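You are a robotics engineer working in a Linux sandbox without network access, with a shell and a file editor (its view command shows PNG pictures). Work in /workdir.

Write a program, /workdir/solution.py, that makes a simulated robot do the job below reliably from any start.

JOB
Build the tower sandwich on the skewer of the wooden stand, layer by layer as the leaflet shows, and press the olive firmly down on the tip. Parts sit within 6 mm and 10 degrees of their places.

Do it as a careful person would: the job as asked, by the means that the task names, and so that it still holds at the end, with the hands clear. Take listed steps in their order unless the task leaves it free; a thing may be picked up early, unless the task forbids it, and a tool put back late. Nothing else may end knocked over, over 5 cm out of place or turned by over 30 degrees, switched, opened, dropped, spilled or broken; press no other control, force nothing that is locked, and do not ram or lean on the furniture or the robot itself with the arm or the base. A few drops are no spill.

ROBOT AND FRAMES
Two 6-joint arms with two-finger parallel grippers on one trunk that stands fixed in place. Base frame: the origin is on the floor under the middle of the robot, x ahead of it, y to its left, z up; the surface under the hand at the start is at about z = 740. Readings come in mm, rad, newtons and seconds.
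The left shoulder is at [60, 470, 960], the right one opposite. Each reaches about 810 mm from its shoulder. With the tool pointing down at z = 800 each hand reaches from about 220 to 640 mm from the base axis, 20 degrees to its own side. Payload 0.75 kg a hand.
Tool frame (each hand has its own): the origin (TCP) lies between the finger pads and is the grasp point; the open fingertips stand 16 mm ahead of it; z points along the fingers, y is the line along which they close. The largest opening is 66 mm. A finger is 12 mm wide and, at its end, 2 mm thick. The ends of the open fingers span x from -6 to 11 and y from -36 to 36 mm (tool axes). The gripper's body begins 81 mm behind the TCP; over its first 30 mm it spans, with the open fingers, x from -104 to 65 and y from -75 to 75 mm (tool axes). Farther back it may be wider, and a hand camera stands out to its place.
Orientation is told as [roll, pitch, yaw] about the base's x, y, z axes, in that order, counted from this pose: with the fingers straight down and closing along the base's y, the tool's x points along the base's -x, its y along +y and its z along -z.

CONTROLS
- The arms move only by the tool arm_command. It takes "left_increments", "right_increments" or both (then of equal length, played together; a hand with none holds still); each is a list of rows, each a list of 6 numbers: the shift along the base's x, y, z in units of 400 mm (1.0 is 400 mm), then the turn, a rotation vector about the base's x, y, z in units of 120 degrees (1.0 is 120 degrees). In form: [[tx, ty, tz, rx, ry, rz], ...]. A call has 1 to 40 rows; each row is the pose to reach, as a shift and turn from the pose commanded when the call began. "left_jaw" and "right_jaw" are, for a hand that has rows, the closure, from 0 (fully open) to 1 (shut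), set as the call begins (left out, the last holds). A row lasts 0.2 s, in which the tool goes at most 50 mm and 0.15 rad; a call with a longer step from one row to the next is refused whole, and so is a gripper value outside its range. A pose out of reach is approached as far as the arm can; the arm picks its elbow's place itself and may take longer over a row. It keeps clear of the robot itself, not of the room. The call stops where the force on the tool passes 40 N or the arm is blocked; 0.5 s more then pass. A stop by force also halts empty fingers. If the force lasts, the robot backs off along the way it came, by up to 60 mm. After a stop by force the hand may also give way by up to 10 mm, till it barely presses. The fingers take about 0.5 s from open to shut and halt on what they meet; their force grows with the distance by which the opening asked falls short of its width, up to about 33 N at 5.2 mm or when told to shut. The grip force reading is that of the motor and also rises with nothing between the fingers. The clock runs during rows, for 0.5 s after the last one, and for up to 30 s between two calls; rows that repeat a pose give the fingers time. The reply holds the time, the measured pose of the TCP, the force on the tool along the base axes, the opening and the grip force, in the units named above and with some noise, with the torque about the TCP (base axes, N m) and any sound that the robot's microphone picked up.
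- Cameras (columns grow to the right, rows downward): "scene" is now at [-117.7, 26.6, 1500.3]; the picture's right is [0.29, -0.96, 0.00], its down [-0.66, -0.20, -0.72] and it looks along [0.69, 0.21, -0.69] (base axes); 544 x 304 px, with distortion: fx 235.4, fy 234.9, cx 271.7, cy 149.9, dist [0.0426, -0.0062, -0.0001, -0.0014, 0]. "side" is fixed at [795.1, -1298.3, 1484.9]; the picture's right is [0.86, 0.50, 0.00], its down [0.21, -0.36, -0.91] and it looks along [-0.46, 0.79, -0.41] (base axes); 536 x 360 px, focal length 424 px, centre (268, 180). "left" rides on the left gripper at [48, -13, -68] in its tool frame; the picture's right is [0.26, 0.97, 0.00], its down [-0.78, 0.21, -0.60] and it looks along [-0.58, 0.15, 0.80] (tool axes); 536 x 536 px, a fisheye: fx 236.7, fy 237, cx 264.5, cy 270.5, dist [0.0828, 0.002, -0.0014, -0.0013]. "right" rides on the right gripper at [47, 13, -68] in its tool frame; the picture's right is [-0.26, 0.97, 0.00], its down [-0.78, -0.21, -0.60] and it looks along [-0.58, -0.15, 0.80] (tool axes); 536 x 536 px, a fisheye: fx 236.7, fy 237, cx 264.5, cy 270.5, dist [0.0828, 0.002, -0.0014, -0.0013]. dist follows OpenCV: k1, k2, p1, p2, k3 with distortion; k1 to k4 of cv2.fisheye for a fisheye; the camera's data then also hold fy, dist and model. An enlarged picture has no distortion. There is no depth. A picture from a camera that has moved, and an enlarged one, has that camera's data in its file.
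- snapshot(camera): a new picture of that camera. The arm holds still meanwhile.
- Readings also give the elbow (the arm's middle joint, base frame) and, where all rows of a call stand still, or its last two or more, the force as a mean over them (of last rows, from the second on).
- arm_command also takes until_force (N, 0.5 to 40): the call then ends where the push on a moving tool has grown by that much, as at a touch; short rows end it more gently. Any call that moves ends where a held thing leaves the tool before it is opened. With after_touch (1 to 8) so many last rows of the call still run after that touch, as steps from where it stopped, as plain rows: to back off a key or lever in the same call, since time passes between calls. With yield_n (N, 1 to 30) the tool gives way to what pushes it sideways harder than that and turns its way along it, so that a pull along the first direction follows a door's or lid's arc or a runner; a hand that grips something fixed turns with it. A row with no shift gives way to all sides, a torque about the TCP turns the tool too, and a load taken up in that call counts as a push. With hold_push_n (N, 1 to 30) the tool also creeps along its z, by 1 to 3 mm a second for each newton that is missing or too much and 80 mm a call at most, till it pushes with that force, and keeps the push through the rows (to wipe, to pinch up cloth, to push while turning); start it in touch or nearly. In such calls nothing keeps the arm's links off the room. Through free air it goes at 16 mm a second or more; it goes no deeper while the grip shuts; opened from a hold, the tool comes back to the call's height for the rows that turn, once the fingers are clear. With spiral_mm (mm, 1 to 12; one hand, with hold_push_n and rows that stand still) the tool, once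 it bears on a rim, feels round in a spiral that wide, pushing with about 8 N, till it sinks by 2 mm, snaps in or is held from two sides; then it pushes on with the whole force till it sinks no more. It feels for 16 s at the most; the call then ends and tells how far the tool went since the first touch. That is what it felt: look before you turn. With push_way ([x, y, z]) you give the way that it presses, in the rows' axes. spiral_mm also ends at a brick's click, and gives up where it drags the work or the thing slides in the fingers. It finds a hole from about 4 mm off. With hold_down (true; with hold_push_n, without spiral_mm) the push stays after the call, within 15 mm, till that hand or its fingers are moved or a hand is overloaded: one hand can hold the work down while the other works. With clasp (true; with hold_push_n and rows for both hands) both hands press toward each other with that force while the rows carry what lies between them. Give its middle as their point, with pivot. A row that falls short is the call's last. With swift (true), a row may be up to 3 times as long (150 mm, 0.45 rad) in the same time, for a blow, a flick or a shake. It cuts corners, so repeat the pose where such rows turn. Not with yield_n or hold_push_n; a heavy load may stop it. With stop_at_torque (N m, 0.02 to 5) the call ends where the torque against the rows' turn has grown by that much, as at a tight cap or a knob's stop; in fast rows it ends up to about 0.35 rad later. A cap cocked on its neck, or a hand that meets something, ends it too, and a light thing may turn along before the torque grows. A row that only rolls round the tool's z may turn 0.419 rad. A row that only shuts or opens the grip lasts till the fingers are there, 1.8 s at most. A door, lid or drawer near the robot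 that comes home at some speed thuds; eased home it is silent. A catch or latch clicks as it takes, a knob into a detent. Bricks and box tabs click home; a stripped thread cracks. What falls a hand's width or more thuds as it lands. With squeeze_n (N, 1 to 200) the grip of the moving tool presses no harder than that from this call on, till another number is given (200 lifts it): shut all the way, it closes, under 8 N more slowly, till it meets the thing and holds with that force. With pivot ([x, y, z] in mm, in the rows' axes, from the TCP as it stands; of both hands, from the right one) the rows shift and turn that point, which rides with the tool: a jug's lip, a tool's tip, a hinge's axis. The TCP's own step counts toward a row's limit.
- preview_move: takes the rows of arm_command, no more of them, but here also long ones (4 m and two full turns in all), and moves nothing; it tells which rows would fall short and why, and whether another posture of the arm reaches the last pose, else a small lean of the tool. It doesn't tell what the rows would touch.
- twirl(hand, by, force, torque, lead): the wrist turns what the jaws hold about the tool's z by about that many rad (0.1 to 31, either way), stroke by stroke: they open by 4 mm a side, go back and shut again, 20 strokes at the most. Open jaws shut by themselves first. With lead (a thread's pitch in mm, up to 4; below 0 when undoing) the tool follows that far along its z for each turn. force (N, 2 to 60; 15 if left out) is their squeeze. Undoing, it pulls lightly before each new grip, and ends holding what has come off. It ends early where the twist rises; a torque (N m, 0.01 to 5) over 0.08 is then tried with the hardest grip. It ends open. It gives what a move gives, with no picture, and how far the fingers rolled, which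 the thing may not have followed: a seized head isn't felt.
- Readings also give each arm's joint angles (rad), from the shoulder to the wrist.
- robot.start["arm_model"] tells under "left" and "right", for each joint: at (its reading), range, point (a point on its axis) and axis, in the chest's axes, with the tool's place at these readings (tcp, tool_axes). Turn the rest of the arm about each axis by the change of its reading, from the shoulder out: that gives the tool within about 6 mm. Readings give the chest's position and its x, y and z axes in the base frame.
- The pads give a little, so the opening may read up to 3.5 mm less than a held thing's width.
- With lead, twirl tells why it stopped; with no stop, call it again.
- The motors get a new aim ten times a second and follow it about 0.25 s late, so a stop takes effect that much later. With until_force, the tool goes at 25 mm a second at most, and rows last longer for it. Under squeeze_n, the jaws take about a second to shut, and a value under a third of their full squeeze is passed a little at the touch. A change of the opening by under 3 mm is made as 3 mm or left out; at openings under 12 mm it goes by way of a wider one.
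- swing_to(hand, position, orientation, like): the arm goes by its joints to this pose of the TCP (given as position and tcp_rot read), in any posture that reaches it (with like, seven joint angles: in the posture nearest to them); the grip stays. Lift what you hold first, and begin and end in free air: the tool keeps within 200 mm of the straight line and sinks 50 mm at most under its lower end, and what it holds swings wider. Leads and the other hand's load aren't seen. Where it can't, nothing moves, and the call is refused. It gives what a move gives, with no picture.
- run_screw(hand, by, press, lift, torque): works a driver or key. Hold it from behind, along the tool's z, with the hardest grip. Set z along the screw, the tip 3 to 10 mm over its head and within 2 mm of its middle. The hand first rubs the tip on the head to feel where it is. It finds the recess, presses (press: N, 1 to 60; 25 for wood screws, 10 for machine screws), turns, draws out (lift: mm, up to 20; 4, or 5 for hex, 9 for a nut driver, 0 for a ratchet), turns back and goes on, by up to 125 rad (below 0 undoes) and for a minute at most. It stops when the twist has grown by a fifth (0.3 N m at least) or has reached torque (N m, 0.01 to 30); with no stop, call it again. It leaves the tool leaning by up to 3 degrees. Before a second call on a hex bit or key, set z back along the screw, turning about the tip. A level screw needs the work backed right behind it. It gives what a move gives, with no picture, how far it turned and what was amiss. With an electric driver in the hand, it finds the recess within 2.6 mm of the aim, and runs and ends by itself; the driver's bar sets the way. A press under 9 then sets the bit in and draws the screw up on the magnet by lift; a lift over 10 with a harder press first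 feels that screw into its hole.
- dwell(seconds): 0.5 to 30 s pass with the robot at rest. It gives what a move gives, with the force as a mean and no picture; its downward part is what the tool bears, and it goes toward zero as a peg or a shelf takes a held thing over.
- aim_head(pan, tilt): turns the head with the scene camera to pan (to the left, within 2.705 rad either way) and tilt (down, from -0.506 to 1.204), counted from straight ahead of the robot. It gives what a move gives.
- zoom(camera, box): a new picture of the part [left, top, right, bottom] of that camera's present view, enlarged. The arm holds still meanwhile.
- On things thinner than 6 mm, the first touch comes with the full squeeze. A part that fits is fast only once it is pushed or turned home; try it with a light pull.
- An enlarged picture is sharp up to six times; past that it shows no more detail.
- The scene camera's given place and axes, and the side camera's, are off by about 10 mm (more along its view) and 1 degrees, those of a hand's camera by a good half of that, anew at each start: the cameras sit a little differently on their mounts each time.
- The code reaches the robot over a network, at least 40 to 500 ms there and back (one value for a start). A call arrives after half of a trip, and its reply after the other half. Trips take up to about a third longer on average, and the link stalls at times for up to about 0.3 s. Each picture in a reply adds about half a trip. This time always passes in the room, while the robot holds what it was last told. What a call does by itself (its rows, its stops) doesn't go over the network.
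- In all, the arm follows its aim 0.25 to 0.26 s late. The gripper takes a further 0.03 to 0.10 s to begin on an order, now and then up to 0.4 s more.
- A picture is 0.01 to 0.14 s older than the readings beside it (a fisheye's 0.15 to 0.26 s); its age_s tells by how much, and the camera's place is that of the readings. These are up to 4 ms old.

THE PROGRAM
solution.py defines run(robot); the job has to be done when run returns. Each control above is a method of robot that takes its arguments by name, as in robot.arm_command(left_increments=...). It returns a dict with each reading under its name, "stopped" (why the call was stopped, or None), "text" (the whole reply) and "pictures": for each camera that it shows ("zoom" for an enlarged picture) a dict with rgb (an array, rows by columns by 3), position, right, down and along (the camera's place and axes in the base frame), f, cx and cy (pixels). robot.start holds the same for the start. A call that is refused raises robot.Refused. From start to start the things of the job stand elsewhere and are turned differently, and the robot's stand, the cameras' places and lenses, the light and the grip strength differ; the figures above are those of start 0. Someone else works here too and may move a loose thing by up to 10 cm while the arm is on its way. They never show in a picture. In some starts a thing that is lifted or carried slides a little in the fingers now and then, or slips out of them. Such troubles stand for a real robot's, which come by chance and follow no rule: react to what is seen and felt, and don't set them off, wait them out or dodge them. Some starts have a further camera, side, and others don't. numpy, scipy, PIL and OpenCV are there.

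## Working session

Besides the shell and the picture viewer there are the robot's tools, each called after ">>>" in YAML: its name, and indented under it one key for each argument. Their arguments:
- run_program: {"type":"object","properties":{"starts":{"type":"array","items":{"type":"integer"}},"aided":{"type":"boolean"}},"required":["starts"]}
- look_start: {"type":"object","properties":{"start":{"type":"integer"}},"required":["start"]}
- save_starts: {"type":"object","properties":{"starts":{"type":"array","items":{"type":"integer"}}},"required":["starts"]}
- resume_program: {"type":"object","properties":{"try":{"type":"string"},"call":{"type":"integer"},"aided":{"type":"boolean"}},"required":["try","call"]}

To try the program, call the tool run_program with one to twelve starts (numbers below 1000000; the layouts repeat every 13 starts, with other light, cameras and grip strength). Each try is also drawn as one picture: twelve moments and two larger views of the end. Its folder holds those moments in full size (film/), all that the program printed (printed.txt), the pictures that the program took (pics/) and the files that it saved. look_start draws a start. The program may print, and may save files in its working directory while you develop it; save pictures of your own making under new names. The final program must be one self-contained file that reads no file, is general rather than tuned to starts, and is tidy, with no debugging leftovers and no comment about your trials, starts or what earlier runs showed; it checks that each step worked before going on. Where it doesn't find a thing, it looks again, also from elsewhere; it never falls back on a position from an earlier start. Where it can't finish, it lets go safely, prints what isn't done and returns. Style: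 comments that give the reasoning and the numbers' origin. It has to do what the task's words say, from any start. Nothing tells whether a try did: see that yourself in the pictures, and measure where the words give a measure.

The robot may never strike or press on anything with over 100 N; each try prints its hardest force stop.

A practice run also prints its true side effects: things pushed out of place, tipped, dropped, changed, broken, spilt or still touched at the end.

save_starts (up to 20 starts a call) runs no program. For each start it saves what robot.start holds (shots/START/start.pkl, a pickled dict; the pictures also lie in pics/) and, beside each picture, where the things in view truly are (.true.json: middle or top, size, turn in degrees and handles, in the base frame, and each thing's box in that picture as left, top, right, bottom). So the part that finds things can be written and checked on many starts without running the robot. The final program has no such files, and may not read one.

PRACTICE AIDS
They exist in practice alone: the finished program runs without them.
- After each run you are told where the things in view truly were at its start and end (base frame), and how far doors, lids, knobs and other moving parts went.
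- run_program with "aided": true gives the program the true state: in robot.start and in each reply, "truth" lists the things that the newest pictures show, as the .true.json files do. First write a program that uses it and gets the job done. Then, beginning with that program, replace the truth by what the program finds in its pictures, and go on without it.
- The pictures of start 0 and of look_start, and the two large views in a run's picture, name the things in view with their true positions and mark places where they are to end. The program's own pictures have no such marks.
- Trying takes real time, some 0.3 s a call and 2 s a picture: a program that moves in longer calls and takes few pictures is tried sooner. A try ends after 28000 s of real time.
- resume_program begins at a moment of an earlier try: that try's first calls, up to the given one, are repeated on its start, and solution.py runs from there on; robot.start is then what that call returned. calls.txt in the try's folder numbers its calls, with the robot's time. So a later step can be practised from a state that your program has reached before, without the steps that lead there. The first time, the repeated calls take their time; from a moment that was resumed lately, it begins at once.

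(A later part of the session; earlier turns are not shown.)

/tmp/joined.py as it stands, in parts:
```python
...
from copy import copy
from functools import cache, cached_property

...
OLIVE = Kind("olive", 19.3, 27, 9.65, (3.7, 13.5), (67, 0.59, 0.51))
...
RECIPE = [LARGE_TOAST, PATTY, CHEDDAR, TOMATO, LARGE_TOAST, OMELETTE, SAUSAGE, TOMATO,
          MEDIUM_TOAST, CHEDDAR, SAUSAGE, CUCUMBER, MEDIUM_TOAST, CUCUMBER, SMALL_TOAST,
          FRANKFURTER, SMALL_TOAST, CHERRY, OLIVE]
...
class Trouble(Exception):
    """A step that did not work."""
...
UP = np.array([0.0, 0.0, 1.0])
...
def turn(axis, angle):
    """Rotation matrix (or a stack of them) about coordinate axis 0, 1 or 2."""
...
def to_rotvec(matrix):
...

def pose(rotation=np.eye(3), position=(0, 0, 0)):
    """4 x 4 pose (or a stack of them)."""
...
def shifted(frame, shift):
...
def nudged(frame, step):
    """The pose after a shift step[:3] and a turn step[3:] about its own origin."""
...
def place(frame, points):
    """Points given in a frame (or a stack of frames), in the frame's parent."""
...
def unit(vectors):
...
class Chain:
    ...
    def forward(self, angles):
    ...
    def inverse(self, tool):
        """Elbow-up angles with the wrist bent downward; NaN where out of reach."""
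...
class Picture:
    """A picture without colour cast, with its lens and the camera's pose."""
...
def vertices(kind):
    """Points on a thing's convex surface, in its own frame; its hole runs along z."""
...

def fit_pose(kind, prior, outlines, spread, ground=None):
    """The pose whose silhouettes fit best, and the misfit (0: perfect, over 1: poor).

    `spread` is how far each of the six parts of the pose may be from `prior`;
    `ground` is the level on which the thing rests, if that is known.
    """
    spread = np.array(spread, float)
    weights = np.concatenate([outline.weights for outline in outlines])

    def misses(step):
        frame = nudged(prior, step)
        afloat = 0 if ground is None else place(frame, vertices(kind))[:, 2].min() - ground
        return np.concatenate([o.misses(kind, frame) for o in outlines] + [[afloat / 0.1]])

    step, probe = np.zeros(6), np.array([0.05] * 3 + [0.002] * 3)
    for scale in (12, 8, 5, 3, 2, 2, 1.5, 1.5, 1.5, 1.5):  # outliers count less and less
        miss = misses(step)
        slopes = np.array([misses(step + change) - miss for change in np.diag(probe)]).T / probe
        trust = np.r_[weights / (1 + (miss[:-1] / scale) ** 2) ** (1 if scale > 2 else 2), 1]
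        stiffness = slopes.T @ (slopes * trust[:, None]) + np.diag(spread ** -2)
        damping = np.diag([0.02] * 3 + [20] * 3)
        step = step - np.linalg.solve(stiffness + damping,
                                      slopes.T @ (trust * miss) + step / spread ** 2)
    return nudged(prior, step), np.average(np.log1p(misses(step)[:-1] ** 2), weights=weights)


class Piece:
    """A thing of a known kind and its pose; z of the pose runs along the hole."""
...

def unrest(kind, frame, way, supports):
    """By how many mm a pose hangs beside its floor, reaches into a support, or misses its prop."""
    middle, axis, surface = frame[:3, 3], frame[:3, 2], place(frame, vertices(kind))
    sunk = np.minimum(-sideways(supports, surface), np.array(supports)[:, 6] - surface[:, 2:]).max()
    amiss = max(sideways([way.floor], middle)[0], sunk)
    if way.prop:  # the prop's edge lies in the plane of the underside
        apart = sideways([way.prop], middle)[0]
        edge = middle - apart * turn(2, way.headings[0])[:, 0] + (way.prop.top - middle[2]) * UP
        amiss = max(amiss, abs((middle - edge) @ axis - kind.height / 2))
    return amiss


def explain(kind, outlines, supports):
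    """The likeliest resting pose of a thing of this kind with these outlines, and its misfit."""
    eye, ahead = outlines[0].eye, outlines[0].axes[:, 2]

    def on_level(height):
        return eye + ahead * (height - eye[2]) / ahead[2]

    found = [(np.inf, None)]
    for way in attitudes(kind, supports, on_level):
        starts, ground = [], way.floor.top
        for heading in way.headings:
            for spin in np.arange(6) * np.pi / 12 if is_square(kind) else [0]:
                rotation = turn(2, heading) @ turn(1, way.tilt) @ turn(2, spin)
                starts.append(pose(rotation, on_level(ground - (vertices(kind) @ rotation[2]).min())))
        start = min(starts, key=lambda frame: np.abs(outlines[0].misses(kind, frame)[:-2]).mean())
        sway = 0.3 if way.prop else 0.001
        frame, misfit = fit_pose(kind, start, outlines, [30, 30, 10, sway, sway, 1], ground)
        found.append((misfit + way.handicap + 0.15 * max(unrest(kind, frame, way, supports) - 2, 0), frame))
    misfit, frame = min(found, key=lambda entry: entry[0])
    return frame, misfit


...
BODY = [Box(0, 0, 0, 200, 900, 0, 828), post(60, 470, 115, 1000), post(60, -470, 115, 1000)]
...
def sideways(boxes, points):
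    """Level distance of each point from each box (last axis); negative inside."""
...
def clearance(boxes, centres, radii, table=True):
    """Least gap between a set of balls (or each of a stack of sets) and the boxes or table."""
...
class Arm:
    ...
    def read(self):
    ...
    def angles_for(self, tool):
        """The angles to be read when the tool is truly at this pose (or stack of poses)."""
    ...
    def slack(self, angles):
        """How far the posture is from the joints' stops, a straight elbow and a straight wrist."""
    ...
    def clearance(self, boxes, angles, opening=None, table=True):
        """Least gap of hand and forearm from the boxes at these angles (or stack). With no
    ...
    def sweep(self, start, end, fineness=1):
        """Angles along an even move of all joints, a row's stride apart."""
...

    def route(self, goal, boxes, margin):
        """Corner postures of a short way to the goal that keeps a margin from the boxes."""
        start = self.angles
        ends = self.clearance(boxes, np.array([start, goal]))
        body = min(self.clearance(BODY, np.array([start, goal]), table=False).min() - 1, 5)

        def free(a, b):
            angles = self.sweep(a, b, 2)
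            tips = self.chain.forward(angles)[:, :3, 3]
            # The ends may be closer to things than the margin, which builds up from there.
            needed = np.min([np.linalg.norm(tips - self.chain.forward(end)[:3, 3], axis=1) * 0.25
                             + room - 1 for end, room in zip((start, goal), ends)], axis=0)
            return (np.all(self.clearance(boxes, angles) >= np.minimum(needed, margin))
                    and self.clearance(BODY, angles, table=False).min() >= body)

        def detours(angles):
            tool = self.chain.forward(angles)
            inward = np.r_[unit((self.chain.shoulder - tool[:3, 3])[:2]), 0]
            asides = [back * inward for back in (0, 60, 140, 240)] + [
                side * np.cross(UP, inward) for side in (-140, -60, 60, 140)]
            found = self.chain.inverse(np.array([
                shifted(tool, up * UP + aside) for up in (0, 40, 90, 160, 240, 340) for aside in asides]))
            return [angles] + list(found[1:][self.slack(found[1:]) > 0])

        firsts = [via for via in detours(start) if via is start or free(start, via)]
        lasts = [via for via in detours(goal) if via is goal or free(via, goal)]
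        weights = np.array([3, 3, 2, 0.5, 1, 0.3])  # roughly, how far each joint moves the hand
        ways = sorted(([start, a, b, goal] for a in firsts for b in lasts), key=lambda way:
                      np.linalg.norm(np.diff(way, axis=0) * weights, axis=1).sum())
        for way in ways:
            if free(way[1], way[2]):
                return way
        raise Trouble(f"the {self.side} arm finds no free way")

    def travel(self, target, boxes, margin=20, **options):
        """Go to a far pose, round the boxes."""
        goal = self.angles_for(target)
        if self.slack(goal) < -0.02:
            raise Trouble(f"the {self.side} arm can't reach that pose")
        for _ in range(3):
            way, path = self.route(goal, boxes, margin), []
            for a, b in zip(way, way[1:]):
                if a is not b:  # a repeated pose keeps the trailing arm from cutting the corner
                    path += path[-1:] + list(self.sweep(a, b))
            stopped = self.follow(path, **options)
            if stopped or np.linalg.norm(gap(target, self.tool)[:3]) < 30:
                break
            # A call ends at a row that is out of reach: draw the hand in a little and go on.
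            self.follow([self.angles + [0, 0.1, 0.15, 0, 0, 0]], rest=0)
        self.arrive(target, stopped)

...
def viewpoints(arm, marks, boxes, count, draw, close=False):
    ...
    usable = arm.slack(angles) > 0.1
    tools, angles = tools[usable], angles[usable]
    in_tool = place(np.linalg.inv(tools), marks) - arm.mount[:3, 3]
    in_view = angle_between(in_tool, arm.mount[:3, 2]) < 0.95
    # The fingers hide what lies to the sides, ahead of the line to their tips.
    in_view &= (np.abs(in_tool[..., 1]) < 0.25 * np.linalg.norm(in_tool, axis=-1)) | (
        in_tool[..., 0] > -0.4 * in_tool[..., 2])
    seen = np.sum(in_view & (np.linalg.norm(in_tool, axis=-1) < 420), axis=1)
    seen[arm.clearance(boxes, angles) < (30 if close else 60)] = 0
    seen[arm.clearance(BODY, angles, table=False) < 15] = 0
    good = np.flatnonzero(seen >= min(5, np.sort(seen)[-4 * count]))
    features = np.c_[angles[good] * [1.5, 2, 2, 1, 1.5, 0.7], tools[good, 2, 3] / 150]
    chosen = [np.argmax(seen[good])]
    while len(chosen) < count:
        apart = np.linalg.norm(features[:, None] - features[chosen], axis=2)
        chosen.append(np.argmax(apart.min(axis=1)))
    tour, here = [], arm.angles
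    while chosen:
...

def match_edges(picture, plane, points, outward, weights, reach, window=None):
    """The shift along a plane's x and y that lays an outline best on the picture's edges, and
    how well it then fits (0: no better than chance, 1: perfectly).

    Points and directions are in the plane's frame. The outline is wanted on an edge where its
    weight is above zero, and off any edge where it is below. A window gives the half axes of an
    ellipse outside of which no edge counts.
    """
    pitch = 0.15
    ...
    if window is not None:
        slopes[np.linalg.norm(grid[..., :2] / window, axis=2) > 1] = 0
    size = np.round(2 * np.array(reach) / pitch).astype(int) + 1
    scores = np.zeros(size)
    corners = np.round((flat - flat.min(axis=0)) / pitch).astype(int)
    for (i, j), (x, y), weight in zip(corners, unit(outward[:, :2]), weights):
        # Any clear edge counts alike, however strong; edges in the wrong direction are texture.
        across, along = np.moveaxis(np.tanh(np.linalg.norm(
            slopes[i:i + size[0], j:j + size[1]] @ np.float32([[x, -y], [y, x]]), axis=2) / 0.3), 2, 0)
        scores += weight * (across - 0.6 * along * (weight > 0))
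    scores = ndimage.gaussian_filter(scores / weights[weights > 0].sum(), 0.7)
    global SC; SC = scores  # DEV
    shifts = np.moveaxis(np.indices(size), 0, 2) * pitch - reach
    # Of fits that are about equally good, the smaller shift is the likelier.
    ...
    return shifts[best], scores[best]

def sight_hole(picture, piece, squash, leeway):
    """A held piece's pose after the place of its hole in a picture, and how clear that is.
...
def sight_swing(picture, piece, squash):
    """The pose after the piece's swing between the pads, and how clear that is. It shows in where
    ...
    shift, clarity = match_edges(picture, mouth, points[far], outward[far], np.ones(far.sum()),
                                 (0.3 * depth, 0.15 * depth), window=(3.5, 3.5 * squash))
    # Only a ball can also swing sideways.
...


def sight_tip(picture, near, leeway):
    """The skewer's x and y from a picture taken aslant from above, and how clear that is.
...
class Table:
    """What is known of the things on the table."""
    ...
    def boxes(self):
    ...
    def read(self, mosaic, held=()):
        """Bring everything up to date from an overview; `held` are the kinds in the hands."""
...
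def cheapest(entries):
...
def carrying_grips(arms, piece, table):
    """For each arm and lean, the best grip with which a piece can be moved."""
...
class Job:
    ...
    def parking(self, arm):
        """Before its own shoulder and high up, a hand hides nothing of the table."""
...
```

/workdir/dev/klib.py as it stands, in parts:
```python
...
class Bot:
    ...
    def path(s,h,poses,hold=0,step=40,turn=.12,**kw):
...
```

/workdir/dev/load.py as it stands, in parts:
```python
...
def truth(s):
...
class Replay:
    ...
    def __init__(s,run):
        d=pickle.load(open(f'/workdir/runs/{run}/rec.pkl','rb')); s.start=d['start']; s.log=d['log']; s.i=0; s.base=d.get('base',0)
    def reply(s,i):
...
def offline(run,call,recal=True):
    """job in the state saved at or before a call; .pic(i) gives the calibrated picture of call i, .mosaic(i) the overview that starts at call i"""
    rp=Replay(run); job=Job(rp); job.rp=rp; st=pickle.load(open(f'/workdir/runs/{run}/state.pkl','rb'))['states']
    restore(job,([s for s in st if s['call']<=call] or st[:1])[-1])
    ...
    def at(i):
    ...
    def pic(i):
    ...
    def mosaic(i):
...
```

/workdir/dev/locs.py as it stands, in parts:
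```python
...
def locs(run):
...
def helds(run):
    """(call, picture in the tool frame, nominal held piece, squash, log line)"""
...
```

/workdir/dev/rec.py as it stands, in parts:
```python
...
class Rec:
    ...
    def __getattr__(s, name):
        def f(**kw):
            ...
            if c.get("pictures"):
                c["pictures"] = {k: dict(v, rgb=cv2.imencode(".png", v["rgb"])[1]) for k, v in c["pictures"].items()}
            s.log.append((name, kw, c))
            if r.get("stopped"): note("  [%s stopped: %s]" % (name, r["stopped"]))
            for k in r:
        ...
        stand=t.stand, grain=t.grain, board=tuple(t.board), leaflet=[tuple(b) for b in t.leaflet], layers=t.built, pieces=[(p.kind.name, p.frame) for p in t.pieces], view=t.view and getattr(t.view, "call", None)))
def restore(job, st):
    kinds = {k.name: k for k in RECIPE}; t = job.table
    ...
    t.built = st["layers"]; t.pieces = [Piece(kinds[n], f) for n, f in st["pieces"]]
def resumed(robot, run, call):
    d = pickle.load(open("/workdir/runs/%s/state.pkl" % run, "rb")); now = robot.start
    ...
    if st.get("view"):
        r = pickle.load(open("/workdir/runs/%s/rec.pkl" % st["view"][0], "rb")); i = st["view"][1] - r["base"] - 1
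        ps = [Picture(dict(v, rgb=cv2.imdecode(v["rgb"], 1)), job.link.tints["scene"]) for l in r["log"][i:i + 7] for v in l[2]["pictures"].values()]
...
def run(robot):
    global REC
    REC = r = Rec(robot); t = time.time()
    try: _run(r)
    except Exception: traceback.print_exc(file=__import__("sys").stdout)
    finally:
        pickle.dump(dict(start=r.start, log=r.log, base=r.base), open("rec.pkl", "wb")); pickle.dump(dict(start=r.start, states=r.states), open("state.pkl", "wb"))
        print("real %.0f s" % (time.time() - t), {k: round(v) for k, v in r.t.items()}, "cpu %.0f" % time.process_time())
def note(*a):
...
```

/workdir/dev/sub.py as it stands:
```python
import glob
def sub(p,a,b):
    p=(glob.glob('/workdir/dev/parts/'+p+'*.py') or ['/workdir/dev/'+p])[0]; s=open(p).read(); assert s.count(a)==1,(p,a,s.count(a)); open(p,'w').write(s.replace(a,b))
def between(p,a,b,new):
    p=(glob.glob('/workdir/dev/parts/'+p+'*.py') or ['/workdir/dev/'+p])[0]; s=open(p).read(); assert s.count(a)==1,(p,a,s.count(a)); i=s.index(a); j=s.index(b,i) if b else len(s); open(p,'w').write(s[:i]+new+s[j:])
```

View /workdir/dev/out/m.png

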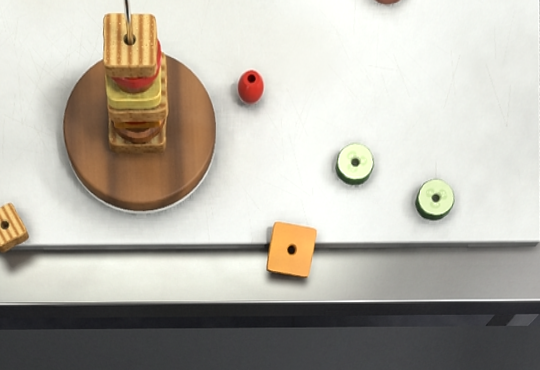

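```bash
cd /workdir && cat > /tmp/e1.py <<'E'
exec(open('/workdir/dev/sub.py').read())
between('p3','def fit_pose(','''    step, probe =''','''def fit_pose(kind, prior, outlines, spread, contacts=lambda frame: np.zeros(3)):
    """The pose whose silhouettes fit best, and the misfit (0: perfect, over 1: poor).

    `spread` is how far each of the six parts of the pose may be from `prior`;
    `contacts` gives three misses of a pose against what the thing rests on.
    """
    spread = np.array(spread, float)
    weights = np.concatenate([outline.weights for outline in outlines])

    def misses(step):
        frame = nudged(prior, step)
        return np.concatenate([o.misses(kind, frame) for o in outlines] + [contacts(frame)])

''')
sub('p3','''(1 + (miss[:-1] / scale) ** 2) ** (1 if scale > 2 else 2), 1]''','''(1 + (miss[:-3] / scale) ** 2) ** (1 if scale > 2 else 2), 1, 1, 1]''')
sub('p3','''np.log1p(misses(step)[:-1] ** 2)''','''np.log1p(misses(step)[:-3] ** 2)''')
between('p3','def unrest(','def explain(','''def contacts_of(kind, way, frame):
    """How far a pose is from standing on its floor, and from having its prop's edge in the plane
    of its underside, in units of what is allowed: 0.1 mm, 0.5 mm and 0.02 rad."""
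    middle, axis = frame[:3, 3], frame[:3, 2]
    afloat = place(frame, vertices(kind))[:, 2].min() - way.floor.top
    if not way.prop:
        return np.array([afloat / 0.1, 0, 0])
    outward, along, _ = turn(2, way.headings[0]).T
    edge = middle - sideways([way.prop], middle)[0] * outward + (way.prop.top - middle[2]) * UP
    askew = axis @ along / (0.2 if way.prop.corner else 0.02)  # on a round edge it can roll
    return np.array([afloat / 0.1, ((middle - edge) @ axis - kind.height / 2) / 0.5, askew])


def unrest(kind, frame, way, supports):
    """By how many mm a pose hangs beside its floor, reaches into a support, or misses its prop."""
    surface = place(frame, vertices(kind))
    sunk = np.minimum(-sideways(supports, surface), np.array(supports)[:, 6] - surface[:, 2:]).max()
    return max(sideways([way.floor], frame[:3, 3])[0], sunk, abs(contacts_of(kind, way, frame)[1]) / 2)


''')
sub('p3','''[30, 30, 10, sway, sway, 1], ground)''','''[30, 30, 10, sway, sway, 1],
                                 partial(contacts_of, kind, way))''')
sub('p0','import cache, cached_property','import cache, cached_property, partial')
between('p4','    def route(','    def travel(','''    def route(self, goal, boxes, margin):
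        """Corner postures of a short way to the goal that keeps a margin from the boxes."""
        start = self.angles
        ends = self.clearance(boxes, np.array([start, goal]))
        body = min(self.clearance(BODY, np.array([start, goal]), table=False).min() - 1, 5)

        def cost(a, b):
            """A leg's length, and a fine for each mm by which it comes too near."""
            angles = self.sweep(a, b, 2)
            tips, room = self.chain.forward(angles)[:, :3, 3], self.clearance(boxes, angles)
            if room.min() < min(*ends, 8) - 3 or self.clearance(BODY, angles, table=False).min() < body:
                return np.inf
            # The ends may be closer to things than the margin, which builds up from there.
            needed = np.min([np.linalg.norm(tips - self.chain.forward(end)[:3, 3], axis=1) * 0.25
                             + there - 1 for end, there in zip((start, goal), ends)], axis=0)
            return length(a, b) + max(np.max(np.minimum(needed, margin) - room), 0)

        def length(a, b):  # the weights tell roughly how far each joint moves the hand
            return np.linalg.norm((b - a) * [3, 3, 2, 0.5, 1, 0.3])

        def detours(angles):
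            tool = self.chain.forward(angles)
            inward = np.r_[unit((self.chain.shoulder - tool[:3, 3])[:2]), 0]
            asides = [back * inward for back in (0, 60, 140, 240)] + [
                side * np.cross(UP, inward) for side in (-140, -60, 60, 140)]
            found = self.chain.inverse(np.array([
                shifted(tool, up * UP + aside) for up in (0, 40, 90, 160, 240, 340) for aside in asides]))
            return [(angles, 0)] + [(via, cost(angles, via)) for via in found[1:][self.slack(found[1:]) > 0]]

        firsts, lasts, best, way = detours(start), detours(goal), np.inf, None
        pairs = [(first + last + length(a, b), a, b) for a, first in firsts for b, last in lasts]
        for least, a, b in sorted(pairs, key=lambda pair: pair[0]):
            if least >= best:
                break
            total = least - length(a, b) + cost(a, b)
            if total < best:
                best, way = total, [start, a, b, goal]
        if way is None:
            raise Trouble(f"the {self.side} arm finds no free way")
        return way

''')
# memory
sub('p5','''    seen[arm.clearance(boxes, angles) < (30 if close else 60)] = 0
''','''    room = np.concatenate([arm.clearance(boxes, part) for part in np.array_split(angles, 20)])
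    seen[room < (30 if close else 60)] = 0
''')
sub('rec.py','''c["pictures"] = {k: dict(v, rgb=cv2.imencode(".png", v["rgb"])[1]) for k, v in c["pictures"].items()}
            s.log.append((name, kw, c))''','''c["pictures"] = {k: dict(v, rgb=cv2.imencode(".png", v["rgb"])[1]) for k, v in c["pictures"].items()}
            with open("rec.stream", "ab") as out: pickle.dump((name, kw, c), out)
            s.log.append(0)''')
sub('rec.py','''        pickle.dump(dict(start=r.start, log=r.log, base=r.base), open("rec.pkl", "wb")); pickle.dump(dict(start=r.start, states=r.states), open("state.pkl", "wb"))
''','''        dump_state()
''')
sub('rec.py','''def restore(job, st):''','''    dump_state()
def dump_state():
    pickle.dump(dict(start=REC.start, states=REC.states, base=REC.base), open("state.pkl", "wb"))
def restore(job, st):''')
sub('rec.py','''    REC = r = Rec(robot); t = time.time()
''','''    REC = r = Rec(robot); t = time.time(); dump_state()
''')
sub('rec.py','''def resumed(robot, run, call):''','''def read_rec(run):
    if os.path.exists("/workdir/runs/%s/rec.pkl" % run): return pickle.load(open("/workdir/runs/%s/rec.pkl" % run, "rb"))
    d = pickle.load(open("/workdir/runs/%s/state.pkl" % run, "rb")); d["log"] = []
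    with open("/workdir/runs/%s/rec.stream" % run, "rb") as f:
        while True:
            try: d["log"].append(pickle.load(f))
            except Exception: return d
def resumed(robot, run, call):''')
sub('rec.py','''r = pickle.load(open("/workdir/runs/%s/rec.pkl" % st["view"][0], "rb")); i''','''r = read_rec(st["view"][0]); i''')
sub('rec.py','''"cpu %.0f" % time.process_time())''','''"cpu %.0f" % time.process_time(), "MB", __import__("resource").getrusage(0).ru_maxrss // 1024)''')
sub('load.py','''d=pickle.load(open(f'/workdir/runs/{run}/rec.pkl','rb')); s.start''','''d=read_rec(run); s.start''')
E
python3 /tmp/e1.py; grep -n "fit_pose" dev/parts/*; cat > dev/t36.py <<'E'
exec(open('/workdir/dev/load.py').read())
job=offline('020_start2',706); T=job.table; arm=job.arms[0]; t=time.time()
way=arm.route(arm.angles_for(job.parking(arm)),T.boxes(),20); print(time.time()-t)
for w in way: print(w,arm.chain.forward(w)[:3,3],arm.clearance(T.boxes(),w))
for run in ('020_start11','020_start2','020_start4','020_start8','019_start13','019_start18','019_start23'):
    job=offline(run,140); first=[i+1 for i,l in enumerate(job.rp.log) if l[0]=='snapshot' and l[1]['camera']=='scene'][0]
    T=Table(); T.read(job.mosaic(first)); tr=truth(int(run.split('start')[1])); off=np.r_[T.stand-[t['centre'][:2] for t in tr if 'stand' in t['name']][0],0]
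    for p in T.pieces:
        t=min(tr,key=lambda t:np.linalg.norm(p.middle-off-t['centre'])); d=p.middle-off-t['centre']
        if np.linalg.norm(d)<20 and (p.tilt>0.02 or abs(d[2])>1): print('  ',p,'tilt %.2f'%p.tilt,d,{k:v for k,v in t.items() if 'tilt' in k}, cheapest(carrying_grips(job.arms,p,T)).cost)
E
python3 dev/t36.py
```

```text
dev/parts/p3_shapes.py:150:def fit_pose(kind, prior, outlines, spread, contacts=lambda frame: np.zeros(3)):
dev/parts/p3_shapes.py:263:        frame, misfit = fit_pose(kind, start, outlines, [30, 30, 10, sway, sway, 1],
dev/parts/p8_scene.py:93:        self.stand = fit_pose(PLATE, upright(*middle), [Outline(disc, middle)],
0.16794180870056152
[-0.93  0.93  0.97  0.31  1.29  2.25] [ 425.9   81.5 1009.6] 18.134965532348964
[-0.94  1.05  0.6   0.31  1.76  2.38] [ 384.76  125.18 1169.6 ] 156.25339452140733
[ 0.24  1.93  1.71 -0.04  1.46  0.3 ] [ 306.28  521.2  1123.64] 350.88792948365426
[ 0.24  1.93  1.71 -0.04  1.46  0.3 ] [ 306.28  521.2  1123.64] 350.88792948365426
  grown? 0.00 3.1 [27.    0.52  0.64]
table 0 [405.95  58.9 ] 0.5 19 []
   cheddar at (296, -92, 754) tilt 0.41 [ 1.68 -1.27  0.66] {'tilt': 23} 0.03368977091970569
  grown? 0.00 3.6 [26.83  0.53  0.61]
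table 0 [446.83  95.46] 89.0 19 []
   cheddar at (293, -50, 755) tilt 0.39 [ 2.02 -2.45  1.29] {'tilt': 20} 0.8631300371209693
  grown? 0.00 3.1 [26.92  0.53  0.64]
table 0 [438.34  49.  ] 88.0 18 ['frankfurter']
   tomato at (615, -312, 753) tilt 0.36 [ 7.    0.75 -1.43] {'tilt': 23} 0.02190577411887856
  grown? 0.00 3.1 [27.03  0.51  0.64]
table 0 [443.77  90.56] 164.0 19 []
  grown? 0.00 3.4 [27.1   0.52  0.62]
table 0 [510.16 104.98] 85.0 19 []
   large toast at (673, 438, 756) tilt 0.33 [ 3.51 -1.46 -0.77] {'tilt': 19} 0.3822592889414356
   tomato at (676, -194, 751) tilt 0.30 [-1.91 -1.93 -0.6 ] {'tilt': 19} 1.3345363075840089
  grown? 0.00 3.3 [26.67  0.52  0.63]
table 0 [433.64 128.12] 74.0 19 []
  grown? 0.00 3.5 [26.65  0.52  0.62]
table 0 [456.67 193.59] 88.5 19 []
   tomato at (638, -85, 752) tilt 0.33 [ 1.18 -0.31 -1.14] {'tilt': 21} 7.753662396061535
   sausage at (642, -167, 751) tilt 0.33 [ 0.71  0.01 -0.88] {'tilt': 20} 0.7620644914576191
   small toast at (301, 503, 756) tilt 0.51 [ 0.21  0.22 -0.32] {'tilt': 28} 1.1975014499904504
```

```bash
cd /workdir && cat dev/locs.py; for r in 019_start13 019_start18 019_start23 020_start4 020_start8 020_start2; do echo $r; awk '/LAYER/{k=$4} / held /&&!/swing -?0.0 0.00/{if(k=="cherry"||k=="frankfurter")print k,$0}' runs/$r/log.txt | cut -c1-100; done; python3 dev/pics.py 020_start4 4 400 679 684 707 713;  cp dev/out/m.png dev/out/a.png; python3 dev/pics.py 020_start8 4 400 695 701 710 740; python3 -c "
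import cv2,numpy as np
cv2.imwrite('dev/out/m.png',np.vstack([cv2.imread('dev/out/a.png'),cv2.imread('dev/out/m.png')]))"
```

```text
# yields (call, picture, expected piece, job) for each locate picture of a run
import re
def locs(run):
    kinds={k.name:k for k in RECIPE}; last=None
    for l in open(f'/workdir/runs/{run}/log.txt'):
        m=re.match(r' *(\d+) LAYER \d+ (.*) at \((.*)\)',l)
        if m: last=(int(m[1]),kinds[m[2]],np.array(eval(m[3])))
        m=re.match(r' *(\d+)   locate',l)
        if m:
            c=int(m[1]); job=offline(run,c); T=job.table
            near=[p for p in T.pieces if p.kind is last[1] and np.linalg.norm(p.middle-last[2])<4]
            piece=near[0] if near else Piece(last[1],upright(*last[2]))
            yield c,job.pic(c),piece,job
def helds(run):
    """(call, picture in the tool frame, nominal held piece, squash, log line)"""
    kinds={k.name:k for k in RECIPE}; last=None; job=offline(run,70)
    for l in open(f'/workdir/runs/{run}/log.txt'):
        m=re.match(r' *(\d+) LAYER \d+ (.*) at \(.*\) tilt \S+ (\w+) lean (\S+)',l)
        if m: last=(kinds[m[2]],job.arms[m[3]=='right'],float(m[4]))
        m=re.match(r' *(\d+)   held',l)
        if m:
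            c=int(m[1]); kind,arm,lean=last; P=job.pic(c); P.frame=np.linalg.inv(arm.tool)@P.frame
            yield c,P,Piece(kind,np.linalg.inv(hand_on(kind,lean))),min((arm.reading('width')+1)/kind.width,1),l.strip()
019_start13
frankfurter  748   held [ 0.15 -0.05] 0.64 swing 0.9 0.82 width 20.7 4.0
cherry  808   held [-0.15  1.  ] 0.73 swing 1.0 0.81 width 24.6 4.2
019_start18
frankfurter  655   held [ 0.15 -0.05] 0.60 swing 16.5 0.27 width 20.5 4.4
cherry  715   held [0.15 0.7 ] 0.73 swing 1.5 0.72 width 24.1 4.7
cherry  750   held [ 0.  -0.2] 0.73 swing 1.0 0.82 width 24.4 4.9
cherry  784   held [-1.35 -0.2 ] 0.73 swing 1.0 0.83 width 24.8 4.4
cherry  819   held [-0.6  0.7] 0.54 swing 1.0 0.69 width 23.1 3.4
019_start23
frankfurter  708   held [0.75 0.1 ] 0.67 swing 18.1 0.18 width 20.7 3.8
cherry  767   held [0.15 1.  ] 0.70 swing 1.0 0.67 width 24.2 4.9
020_start4
frankfurter  624   held [0.3 0.7] 0.67 swing 0.1 0.84 width 21.2 2.8
cherry  684   held [0.15 0.25] 0.74 swing 16.0 0.61 width 24.1 2.8
cherry  712   held [-0.3 -0.2] 0.70 swing 1.0 0.50 width 24.5 3.9
020_start8
frankfurter  644   held [ 1.05 -0.2 ] 0.64 swing 0.9 0.71 width 20.9 3.9
cherry  701   held [-1.2 -0.2] 0.72 swing 15.2 0.59 width 24.5 6.0
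cherry  740   held [-0.75 -0.5 ] 0.72 swing 1.0 0.40 width 23.8 5.6
020_start2
frankfurter  661   held [0.  0.7] 0.70 swing 0.9 0.76 width 20.7 4.0
```

View /workdir/dev/out/m.png

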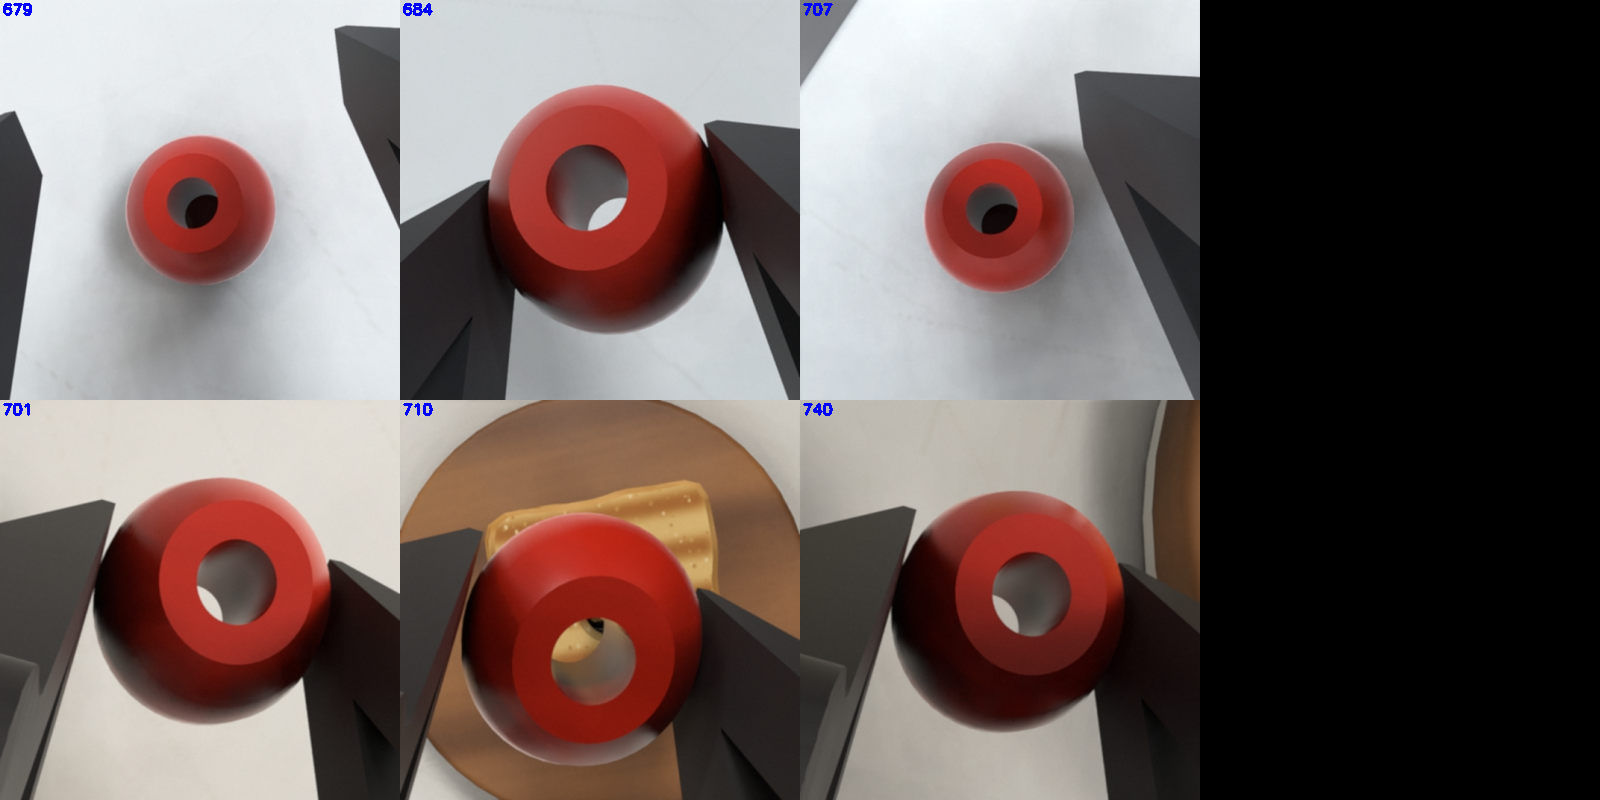

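```bash
cd /workdir && cat > /tmp/e1.py <<'E'
exec(open('/workdir/dev/sub.py').read())
sub('p6','weights, reach, window=None):','weights, reach, window=None, sharp=0.3):')
sub('p6','axis=2) / 0.3), 2, 0)','axis=2) / sharp), 2, 0)')
sub('p6','window=(3.5, 3.5 * squash))','window=(3.5, 3.5 * squash), sharp=SHARP)')
E
python3 /tmp/e1.py; cat > dev/t37.py <<'E'
exec(open('/workdir/dev/load.py').read()); exec(open('/workdir/dev/locs.py').read())
import collections
data=[]
for run in ('019_start13','019_start18','019_start23','020_start4','020_start8','020_start2'):
    for c,P,piece,sq,l in helds(run):
        if piece.kind is OLIVE or 'swing 0.0 0.00' in l or 'swing -0.0 0.00' in l: continue
        P.rgb=P.rgb.astype(np.float16); data.append((run,c,P,piece,sq))
        P.rgb=P.rgb.astype(np.float32)
        row=[]
        for pre in (0,0.2,-0.2):
            found,cl=sight_hole(P,Piece(piece.kind,piece.frame@pose(turn(1,pre))),sq,11)
            for SHARP in (0.3,0.8,1.5):
                sw,sure=sight_swing(P,found,sq)
                row.append((np.degrees(to_rotvec((np.linalg.inv(piece.frame)@sw.frame)[:3,:3])[1]),sure))
        data[-1]=(run,c,piece.kind.name,np.array(row))
pickle.dump(data,open('/tmp/sw.pkl','wb'))
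for k,name in enumerate(('0.3','0.8','1.5')):
    print('sharp',name)
    for kind in dict.fromkeys(RECIPE[:-1]):
        R=np.vstack([d[3][k::3] for d in data if d[2]==kind.name]); ok=np.abs(R[:,0])<5
        print('  %-14s good %3d: %s   bad %3d: %s'%(kind.name,ok.sum(),np.percentile(R[ok,1],[0,10,50,100]),(~ok).sum(),np.percentile(R[~ok,1],[0,50,90,100]) if (~ok).any() else ''))
E
python3 dev/t37.py
```

```text
sharp 0.3
  large toast    good  27: [0.34 0.54 0.63 0.77]   bad   9: [0.37 0.55 0.65 0.72]
  chicken patty  good  15: [0.4  0.54 0.69 0.82]   bad   3: [0.49 0.68 0.75 0.76]
  cheddar        good  37: [0.37 0.48 0.71 0.81]   bad   2: [0.35 0.37 0.38 0.38]
  tomato         good  34: [0.41 0.54 0.71 0.83]   bad   2: [0.42 0.57 0.69 0.72]
  omelette       good  17: [0.4  0.49 0.71 0.82]   bad   1: [0.68 0.68 0.68 0.68]
  sausage        good  33: [0.38 0.61 0.75 0.85]   bad   3: [0.37 0.6  0.71 0.73]
  medium toast   good  33: [0.38 0.51 0.64 0.74]   bad   3: [0.54 0.56 0.71 0.74]
  cucumber       good  32: [0.35 0.57 0.77 0.85]   bad   4: [0.27 0.37 0.43 0.44]
  small toast    good  29: [0.37 0.45 0.61 0.77]   bad   7: [0.49 0.58 0.75 0.75]
  frankfurter    good  12: [0.42 0.48 0.67 0.84]   bad   6: [0.09 0.22 0.46 0.49]
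  cherry tomato  good  24: [0.34 0.38 0.62 0.83]   bad   6: [0.5  0.58 0.62 0.63]
sharp 0.8
  large toast    good  31: [0.37 0.52 0.7  0.88]   bad   5: [0.28 0.68 0.76 0.82]
  chicken patty  good  16: [0.46 0.56 0.77 0.9 ]   bad   2: [0.8  0.84 0.87 0.88]
  cheddar        good  37: [0.32 0.51 0.78 0.88]   bad   2: [0.33 0.34 0.34 0.34]
  tomato         good  34: [0.36 0.49 0.75 0.87]   bad   2: [0.41 0.58 0.72 0.76]
  omelette       good  17: [0.39 0.54 0.8  0.89]   bad   1: [0.79 0.79 0.79 0.79]
  sausage        good  33: [0.36 0.64 0.81 0.88]   bad   3: [0.31 0.54 0.71 0.75]
  medium toast   good  34: [0.39 0.52 0.76 0.86]   bad   2: [0.65 0.68 0.7  0.71]
  cucumber       good  32: [0.34 0.52 0.77 0.89]   bad   4: [0.2  0.33 0.41 0.43]
  small toast    good  34: [0.39 0.47 0.68 0.87]   bad   2: [0.67 0.68 0.68 0.68]
  frankfurter    good  13: [0.19 0.35 0.59 0.77]   bad   5: [0.   0.19 0.36 0.38]
  cherry tomato  good  30: [0.37 0.41 0.58 0.87]   bad   0: 
sharp 1.5
  large toast    good  32: [0.29 0.51 0.72 0.89]   bad   4: [0.7  0.74 0.82 0.85]
  chicken patty  good  16: [0.47 0.57 0.79 0.89]   bad   2: [0.84 0.86 0.88 0.89]
  cheddar        good  37: [0.23 0.45 0.73 0.84]   bad   2: [0.3  0.31 0.31 0.31]
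  tomato         good  34: [0.27 0.35 0.67 0.83]   bad   2: [0.38 0.52 0.63 0.65]
  omelette       good  17: [0.33 0.5  0.76 0.86]   bad   1: [0.79 0.79 0.79 0.79]
  sausage        good  33: [0.3  0.56 0.71 0.85]   bad   3: [0.27 0.43 0.58 0.62]
  medium toast   good  35: [0.41 0.54 0.8  0.9 ]   bad   1: [0.7 0.7 0.7 0.7]
  cucumber       good  32: [0.26 0.42 0.66 0.8 ]   bad   4: [0.12 0.26 0.33 0.35]
  small toast    good  35: [0.42 0.47 0.69 0.9 ]   bad   1: [0.71 0.71 0.71 0.71]
  frankfurter    good  14: [0.2  0.24 0.46 0.69]   bad   4: [0.   0.16 0.24 0.25]
  cherry tomato  good  30: [0.34 0.38 0.57 0.79]   bad   0: 
```

```bash
cd /workdir && python3 -c "
import pickle,numpy as np
np.set_printoptions(precision=2,suppress=True,linewidth=200)
for run,c,k,R in pickle.load(open('/tmp/sw.pkl','rb')):
    r=R[1::3]
    if np.any((np.abs(r[:,0])>5)&(r[:,1]>0.56)): print(run,c,k,r.ravel())
"; sed -i 's/sharp=SHARP)/sharp=0.8)/' dev/parts/p6_table.py; sed -n '/^ 424/,/^ 441/p' runs/020_start8/log.txt | cut -c1-150;  python3 dev/pics.py 020_start8 4 400 426 427 428 429 430 431 432 433
```

```text
019_start18 161 chicken patty [ 1.09  0.85 -0.1   0.55  6.06  0.8 ]
019_start18 312 omelette [1.31 0.86 0.78 0.62 5.24 0.79]
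019_start23 168 chicken patty [ 0.18  0.9  -0.14  0.64  6.16  0.88]
019_start23 277 tomato [1.68 0.83 0.59 0.6  5.67 0.76]
019_start23 309 large toast [ 1.19  0.84 -0.22  0.7   5.75  0.82]
020_start4 283 large toast [2.16 0.84 0.85 0.52 6.54 0.65]
020_start8 400 medium toast [ 0.2   0.77 14.6   0.71  5.63  0.65]
020_start8 491 sausage [ 1.47  0.78 -0.54  0.5   7.32  0.75]
020_start8 611 small toast [ 1.18  0.84 12.64  0.68  4.6   0.61]
020_start8 672 small toast [ 1.18  0.87 -0.13  0.66  5.59  0.67]
020_start2 148 large toast [1.18 0.82 0.84 0.6  5.63 0.68]
020_start2 303 large toast [ 1.18  0.79 -0.15  0.59  5.64  0.68]
 424   grown? 1.00 0.5 [35.81  0.52  0.87]
 424 table 9 [443.44  90.64] 164.0 10 []
 424 LAYER 10 cheddar at (607, 77, 756) tilt 0.00 left lean -0.7 cost 6.4 heading 136 
 426   locate [ 0.01 -0.19 -0.04] [-0.  0.  1.] 1.06
 426     both [ 0.06 -0.09 -0.05] [-0.  0.  1.] 0.54
 428   at grip [-0.64 -0.52 -1.29 -0.    0.1  -0.  ]
 431   held [-7.95  0.25] 0.79 swing 1.7 0.79 width 36.4 5.1
 433   tip [-2.9   6.25] 0.37 heading 74 cost 0.0
 433 <run_path>.Trouble: the skewer's tip isn't where it should be < advance:1934 thread:1849 aim:1837
 441   grown? 0.00 8.1 [34.83  0.53  0.84]
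```

View /workdir/dev/out/m.png

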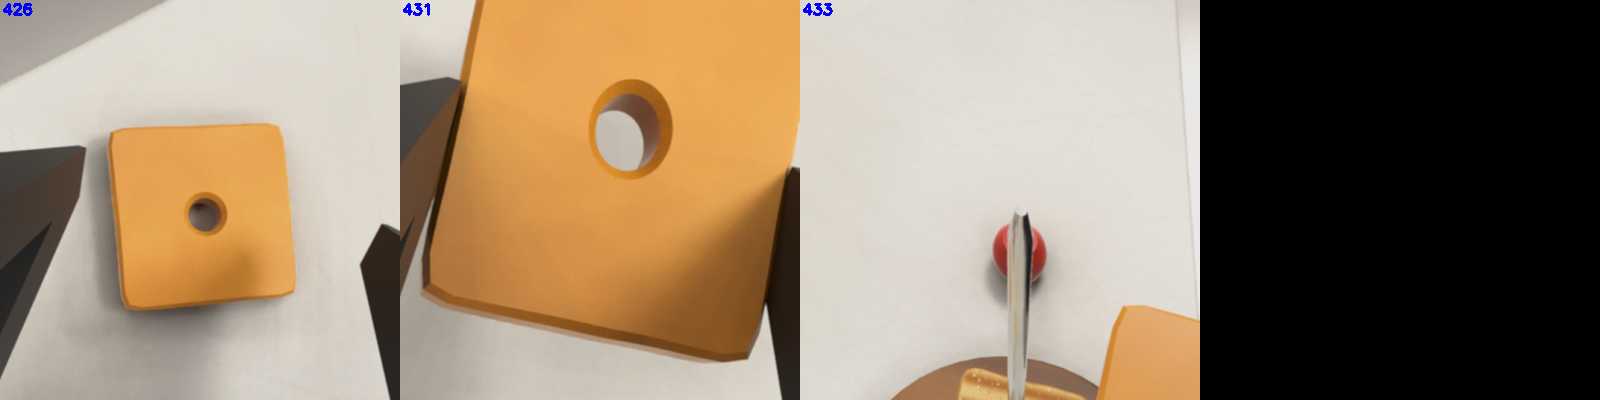

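```bash
cd /workdir && cat > dev/t38.py <<'E'
exec(open('/workdir/dev/load.py').read())
import re
tips=[]
for run in ('019_start13','019_start18','019_start23','020_start4','020_start8','020_start2','020_start11'):
    job=offline(run,200); st=pickle.load(open(f'/workdir/runs/{run}/state.pkl','rb'))['states']
    for l in open(f'/workdir/runs/{run}/log.txt'):
        m=re.match(r' *(\d+)   tip',l)
        if m:
            c=int(m[1]); P=job.pic(c); stand=[s for s in st if s['call']<=c][-1]['stand']
            data=dict(job.rp.reply(c-1)['pictures']['zoom']); data['rgb']=cv2.imencode('.png',data['rgb'])[1]
            tips.append((run,c,data,job.link.tints[job.rp.log[c-1][1]['camera']],P.frame,stand))
pickle.dump(tips,open('/tmp/tips.pkl','wb')); print(len(tips))
E
python3 dev/t38.py; cat > dev/t39.py <<'E'
exec(open('/workdir/dev/load.py').read())
tips=pickle.load(open('/tmp/tips.pkl','rb')); rows=[]
for run,c,data,tint,frame,stand in tips:
    P=Picture(dict(data,rgb=cv2.imdecode(data['rgb'],1)),tint); P.frame=frame
    s,cl=sight_tip(P,stand,7)
    # absent: look 25 mm to the side
    across=unit(np.cross(np.r_[stand,0]-frame[:3,3],UP))[:2]
    ab=[sight_tip(P,stand+k*across,7) for k in (-14,14)]
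    rows.append((np.linalg.norm(s-stand),cl,ab[0][1],ab[1][1]))
    if rows[-1][0]>1.8 or cl<0.4: print(run,c,s-stand,'%.2f'%cl)
R=np.array(rows); print(np.percentile(R,[0,5,50,95,100],axis=0))
E
python3 dev/t39.py
```

```text
125
019_start18 718 [-0.2  -0.35] 0.34
019_start18 752 [-0.2  -0.35] 0.33
019_start18 786 [-0.35 -0.65] 0.35
019_start18 821 [-0.35 -0.65] 0.39
019_start18 850 [-0.35 -0.5 ] 0.36
020_start4 219 [ 1.45 -1.4 ] 0.56
020_start4 715 [-1.85 -0.65] 0.40
020_start8 433 [-2.9   6.25] 0.37
020_start8 674 [-0.05  1.15] 0.34
[[ 0.07  0.33 -0.    0.  ]
 [ 0.25  0.4   0.    0.  ]
 [ 0.61  0.65  0.01  0.05]
 [ 1.32  0.71  0.15  0.19]
 [ 6.89  0.73  0.3   0.33]]
```

```bash
cd /workdir && cat > dev/t39.py <<'E'
exec(open('/workdir/dev/load.py').read())
tips=pickle.load(open('/tmp/tips.pkl','rb'))
_m=match_edges
for lee,sharp in ((4,0.3),(4,0.15),(7,0.15),(4,0.6)):
  rows=[]; match_edges=partial(_m,sharp=sharp); print(lee,sharp)
  for run,c,data,tint,frame,stand in tips:
    P=Picture(dict(data,rgb=cv2.imdecode(data['rgb'],1)),tint); P.frame=frame
    s,cl=sight_tip(P,stand,lee)
    across=unit(np.cross(np.r_[stand,0]-frame[:3,3],UP))[:2]
    ab=[sight_tip(P,stand+k*across,lee) for k in (-14,14)]
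    rows.append((np.linalg.norm(s-stand),cl,ab[0][1],ab[1][1]))
    if rows[-1][0]>1.8 or cl<0.35 or c==433: print(run,c,s-stand,'%.2f'%cl)
  R=np.array(rows); print(np.percentile(R,[0,5,50,95,100],axis=0).T)
E
python3 dev/t39.py
```

```text
4 0.3
019_start18 718 [-0.2  -0.35] 0.34
019_start18 752 [-0.2  -0.35] 0.33
019_start18 786 [-0.35 -0.65] 0.35
020_start4 219 [ 1.45 -1.4 ] 0.56
020_start8 433 [-0.35  1.15] 0.32
020_start8 674 [-0.05  1.15] 0.34
[[ 0.07  0.25  0.61  1.19  2.02]
 [ 0.32  0.4   0.65  0.71  0.73]
 [-0.02  0.    0.01  0.08  0.22]
 [-0.02  0.    0.01  0.11  0.23]]
4 0.15
019_start18 718 [-0.2  -0.35] 0.25
019_start18 752 [-0.2  -0.35] 0.24
019_start18 786 [-0.2 -0.5] 0.27
019_start18 821 [-0.35 -0.65] 0.33
019_start18 850 [-0.2 -0.5] 0.27
020_start4 219 [ 1.6  -1.25] 0.45
020_start8 433 [-0.35  1.15] 0.24
020_start8 674 [-0.2   1.15] 0.26
020_start8 772 [ 0.7  -0.35] 0.32
020_start2 152 [-0.2 -0.5] 0.31
[[ 0.11  0.22  0.61  1.16  2.03]
 [ 0.24  0.31  0.61  0.7   0.72]
 [-0.02  0.01  0.02  0.09  0.24]
 [-0.01  0.01  0.02  0.08  0.22]]
7 0.15
019_start18 395 [-2.6  -0.95] 0.54
019_start18 718 [-0.2  -0.35] 0.25
019_start18 752 [-0.2  -0.35] 0.24
019_start18 786 [-0.2 -0.5] 0.27
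019_start18 821 [-0.35 -0.65] 0.34
019_start18 850 [-0.2 -0.5] 0.27
020_start4 219 [ 1.6  -1.25] 0.45
020_start8 433 [-2.9  6.1] 0.37
020_start8 674 [-2.3  6.4] 0.34
020_start8 772 [ 0.7  -0.35] 0.32
020_start2 152 [-0.5  -5.75] 0.41
[[ 0.11  0.22  0.61  1.32  6.8 ]
 [ 0.24  0.34  0.61  0.7   0.72]
 [-0.01  0.01  0.02  0.15  0.3 ]
 [ 0.01  0.01  0.05  0.19  0.32]]
4 0.6
020_start4 219 [ 1.45 -1.4 ] 0.59
020_start4 715 [-1.85 -0.65] 0.36
020_start8 433 [-0.35  1.3 ] 0.39
[[ 0.11  0.26  0.66  1.3   2.02]
 [ 0.36  0.4   0.59  0.69  0.71]
 [-0.02  0.    0.    0.1   0.15]
 [-0.02 -0.    0.    0.11  0.19]]
```

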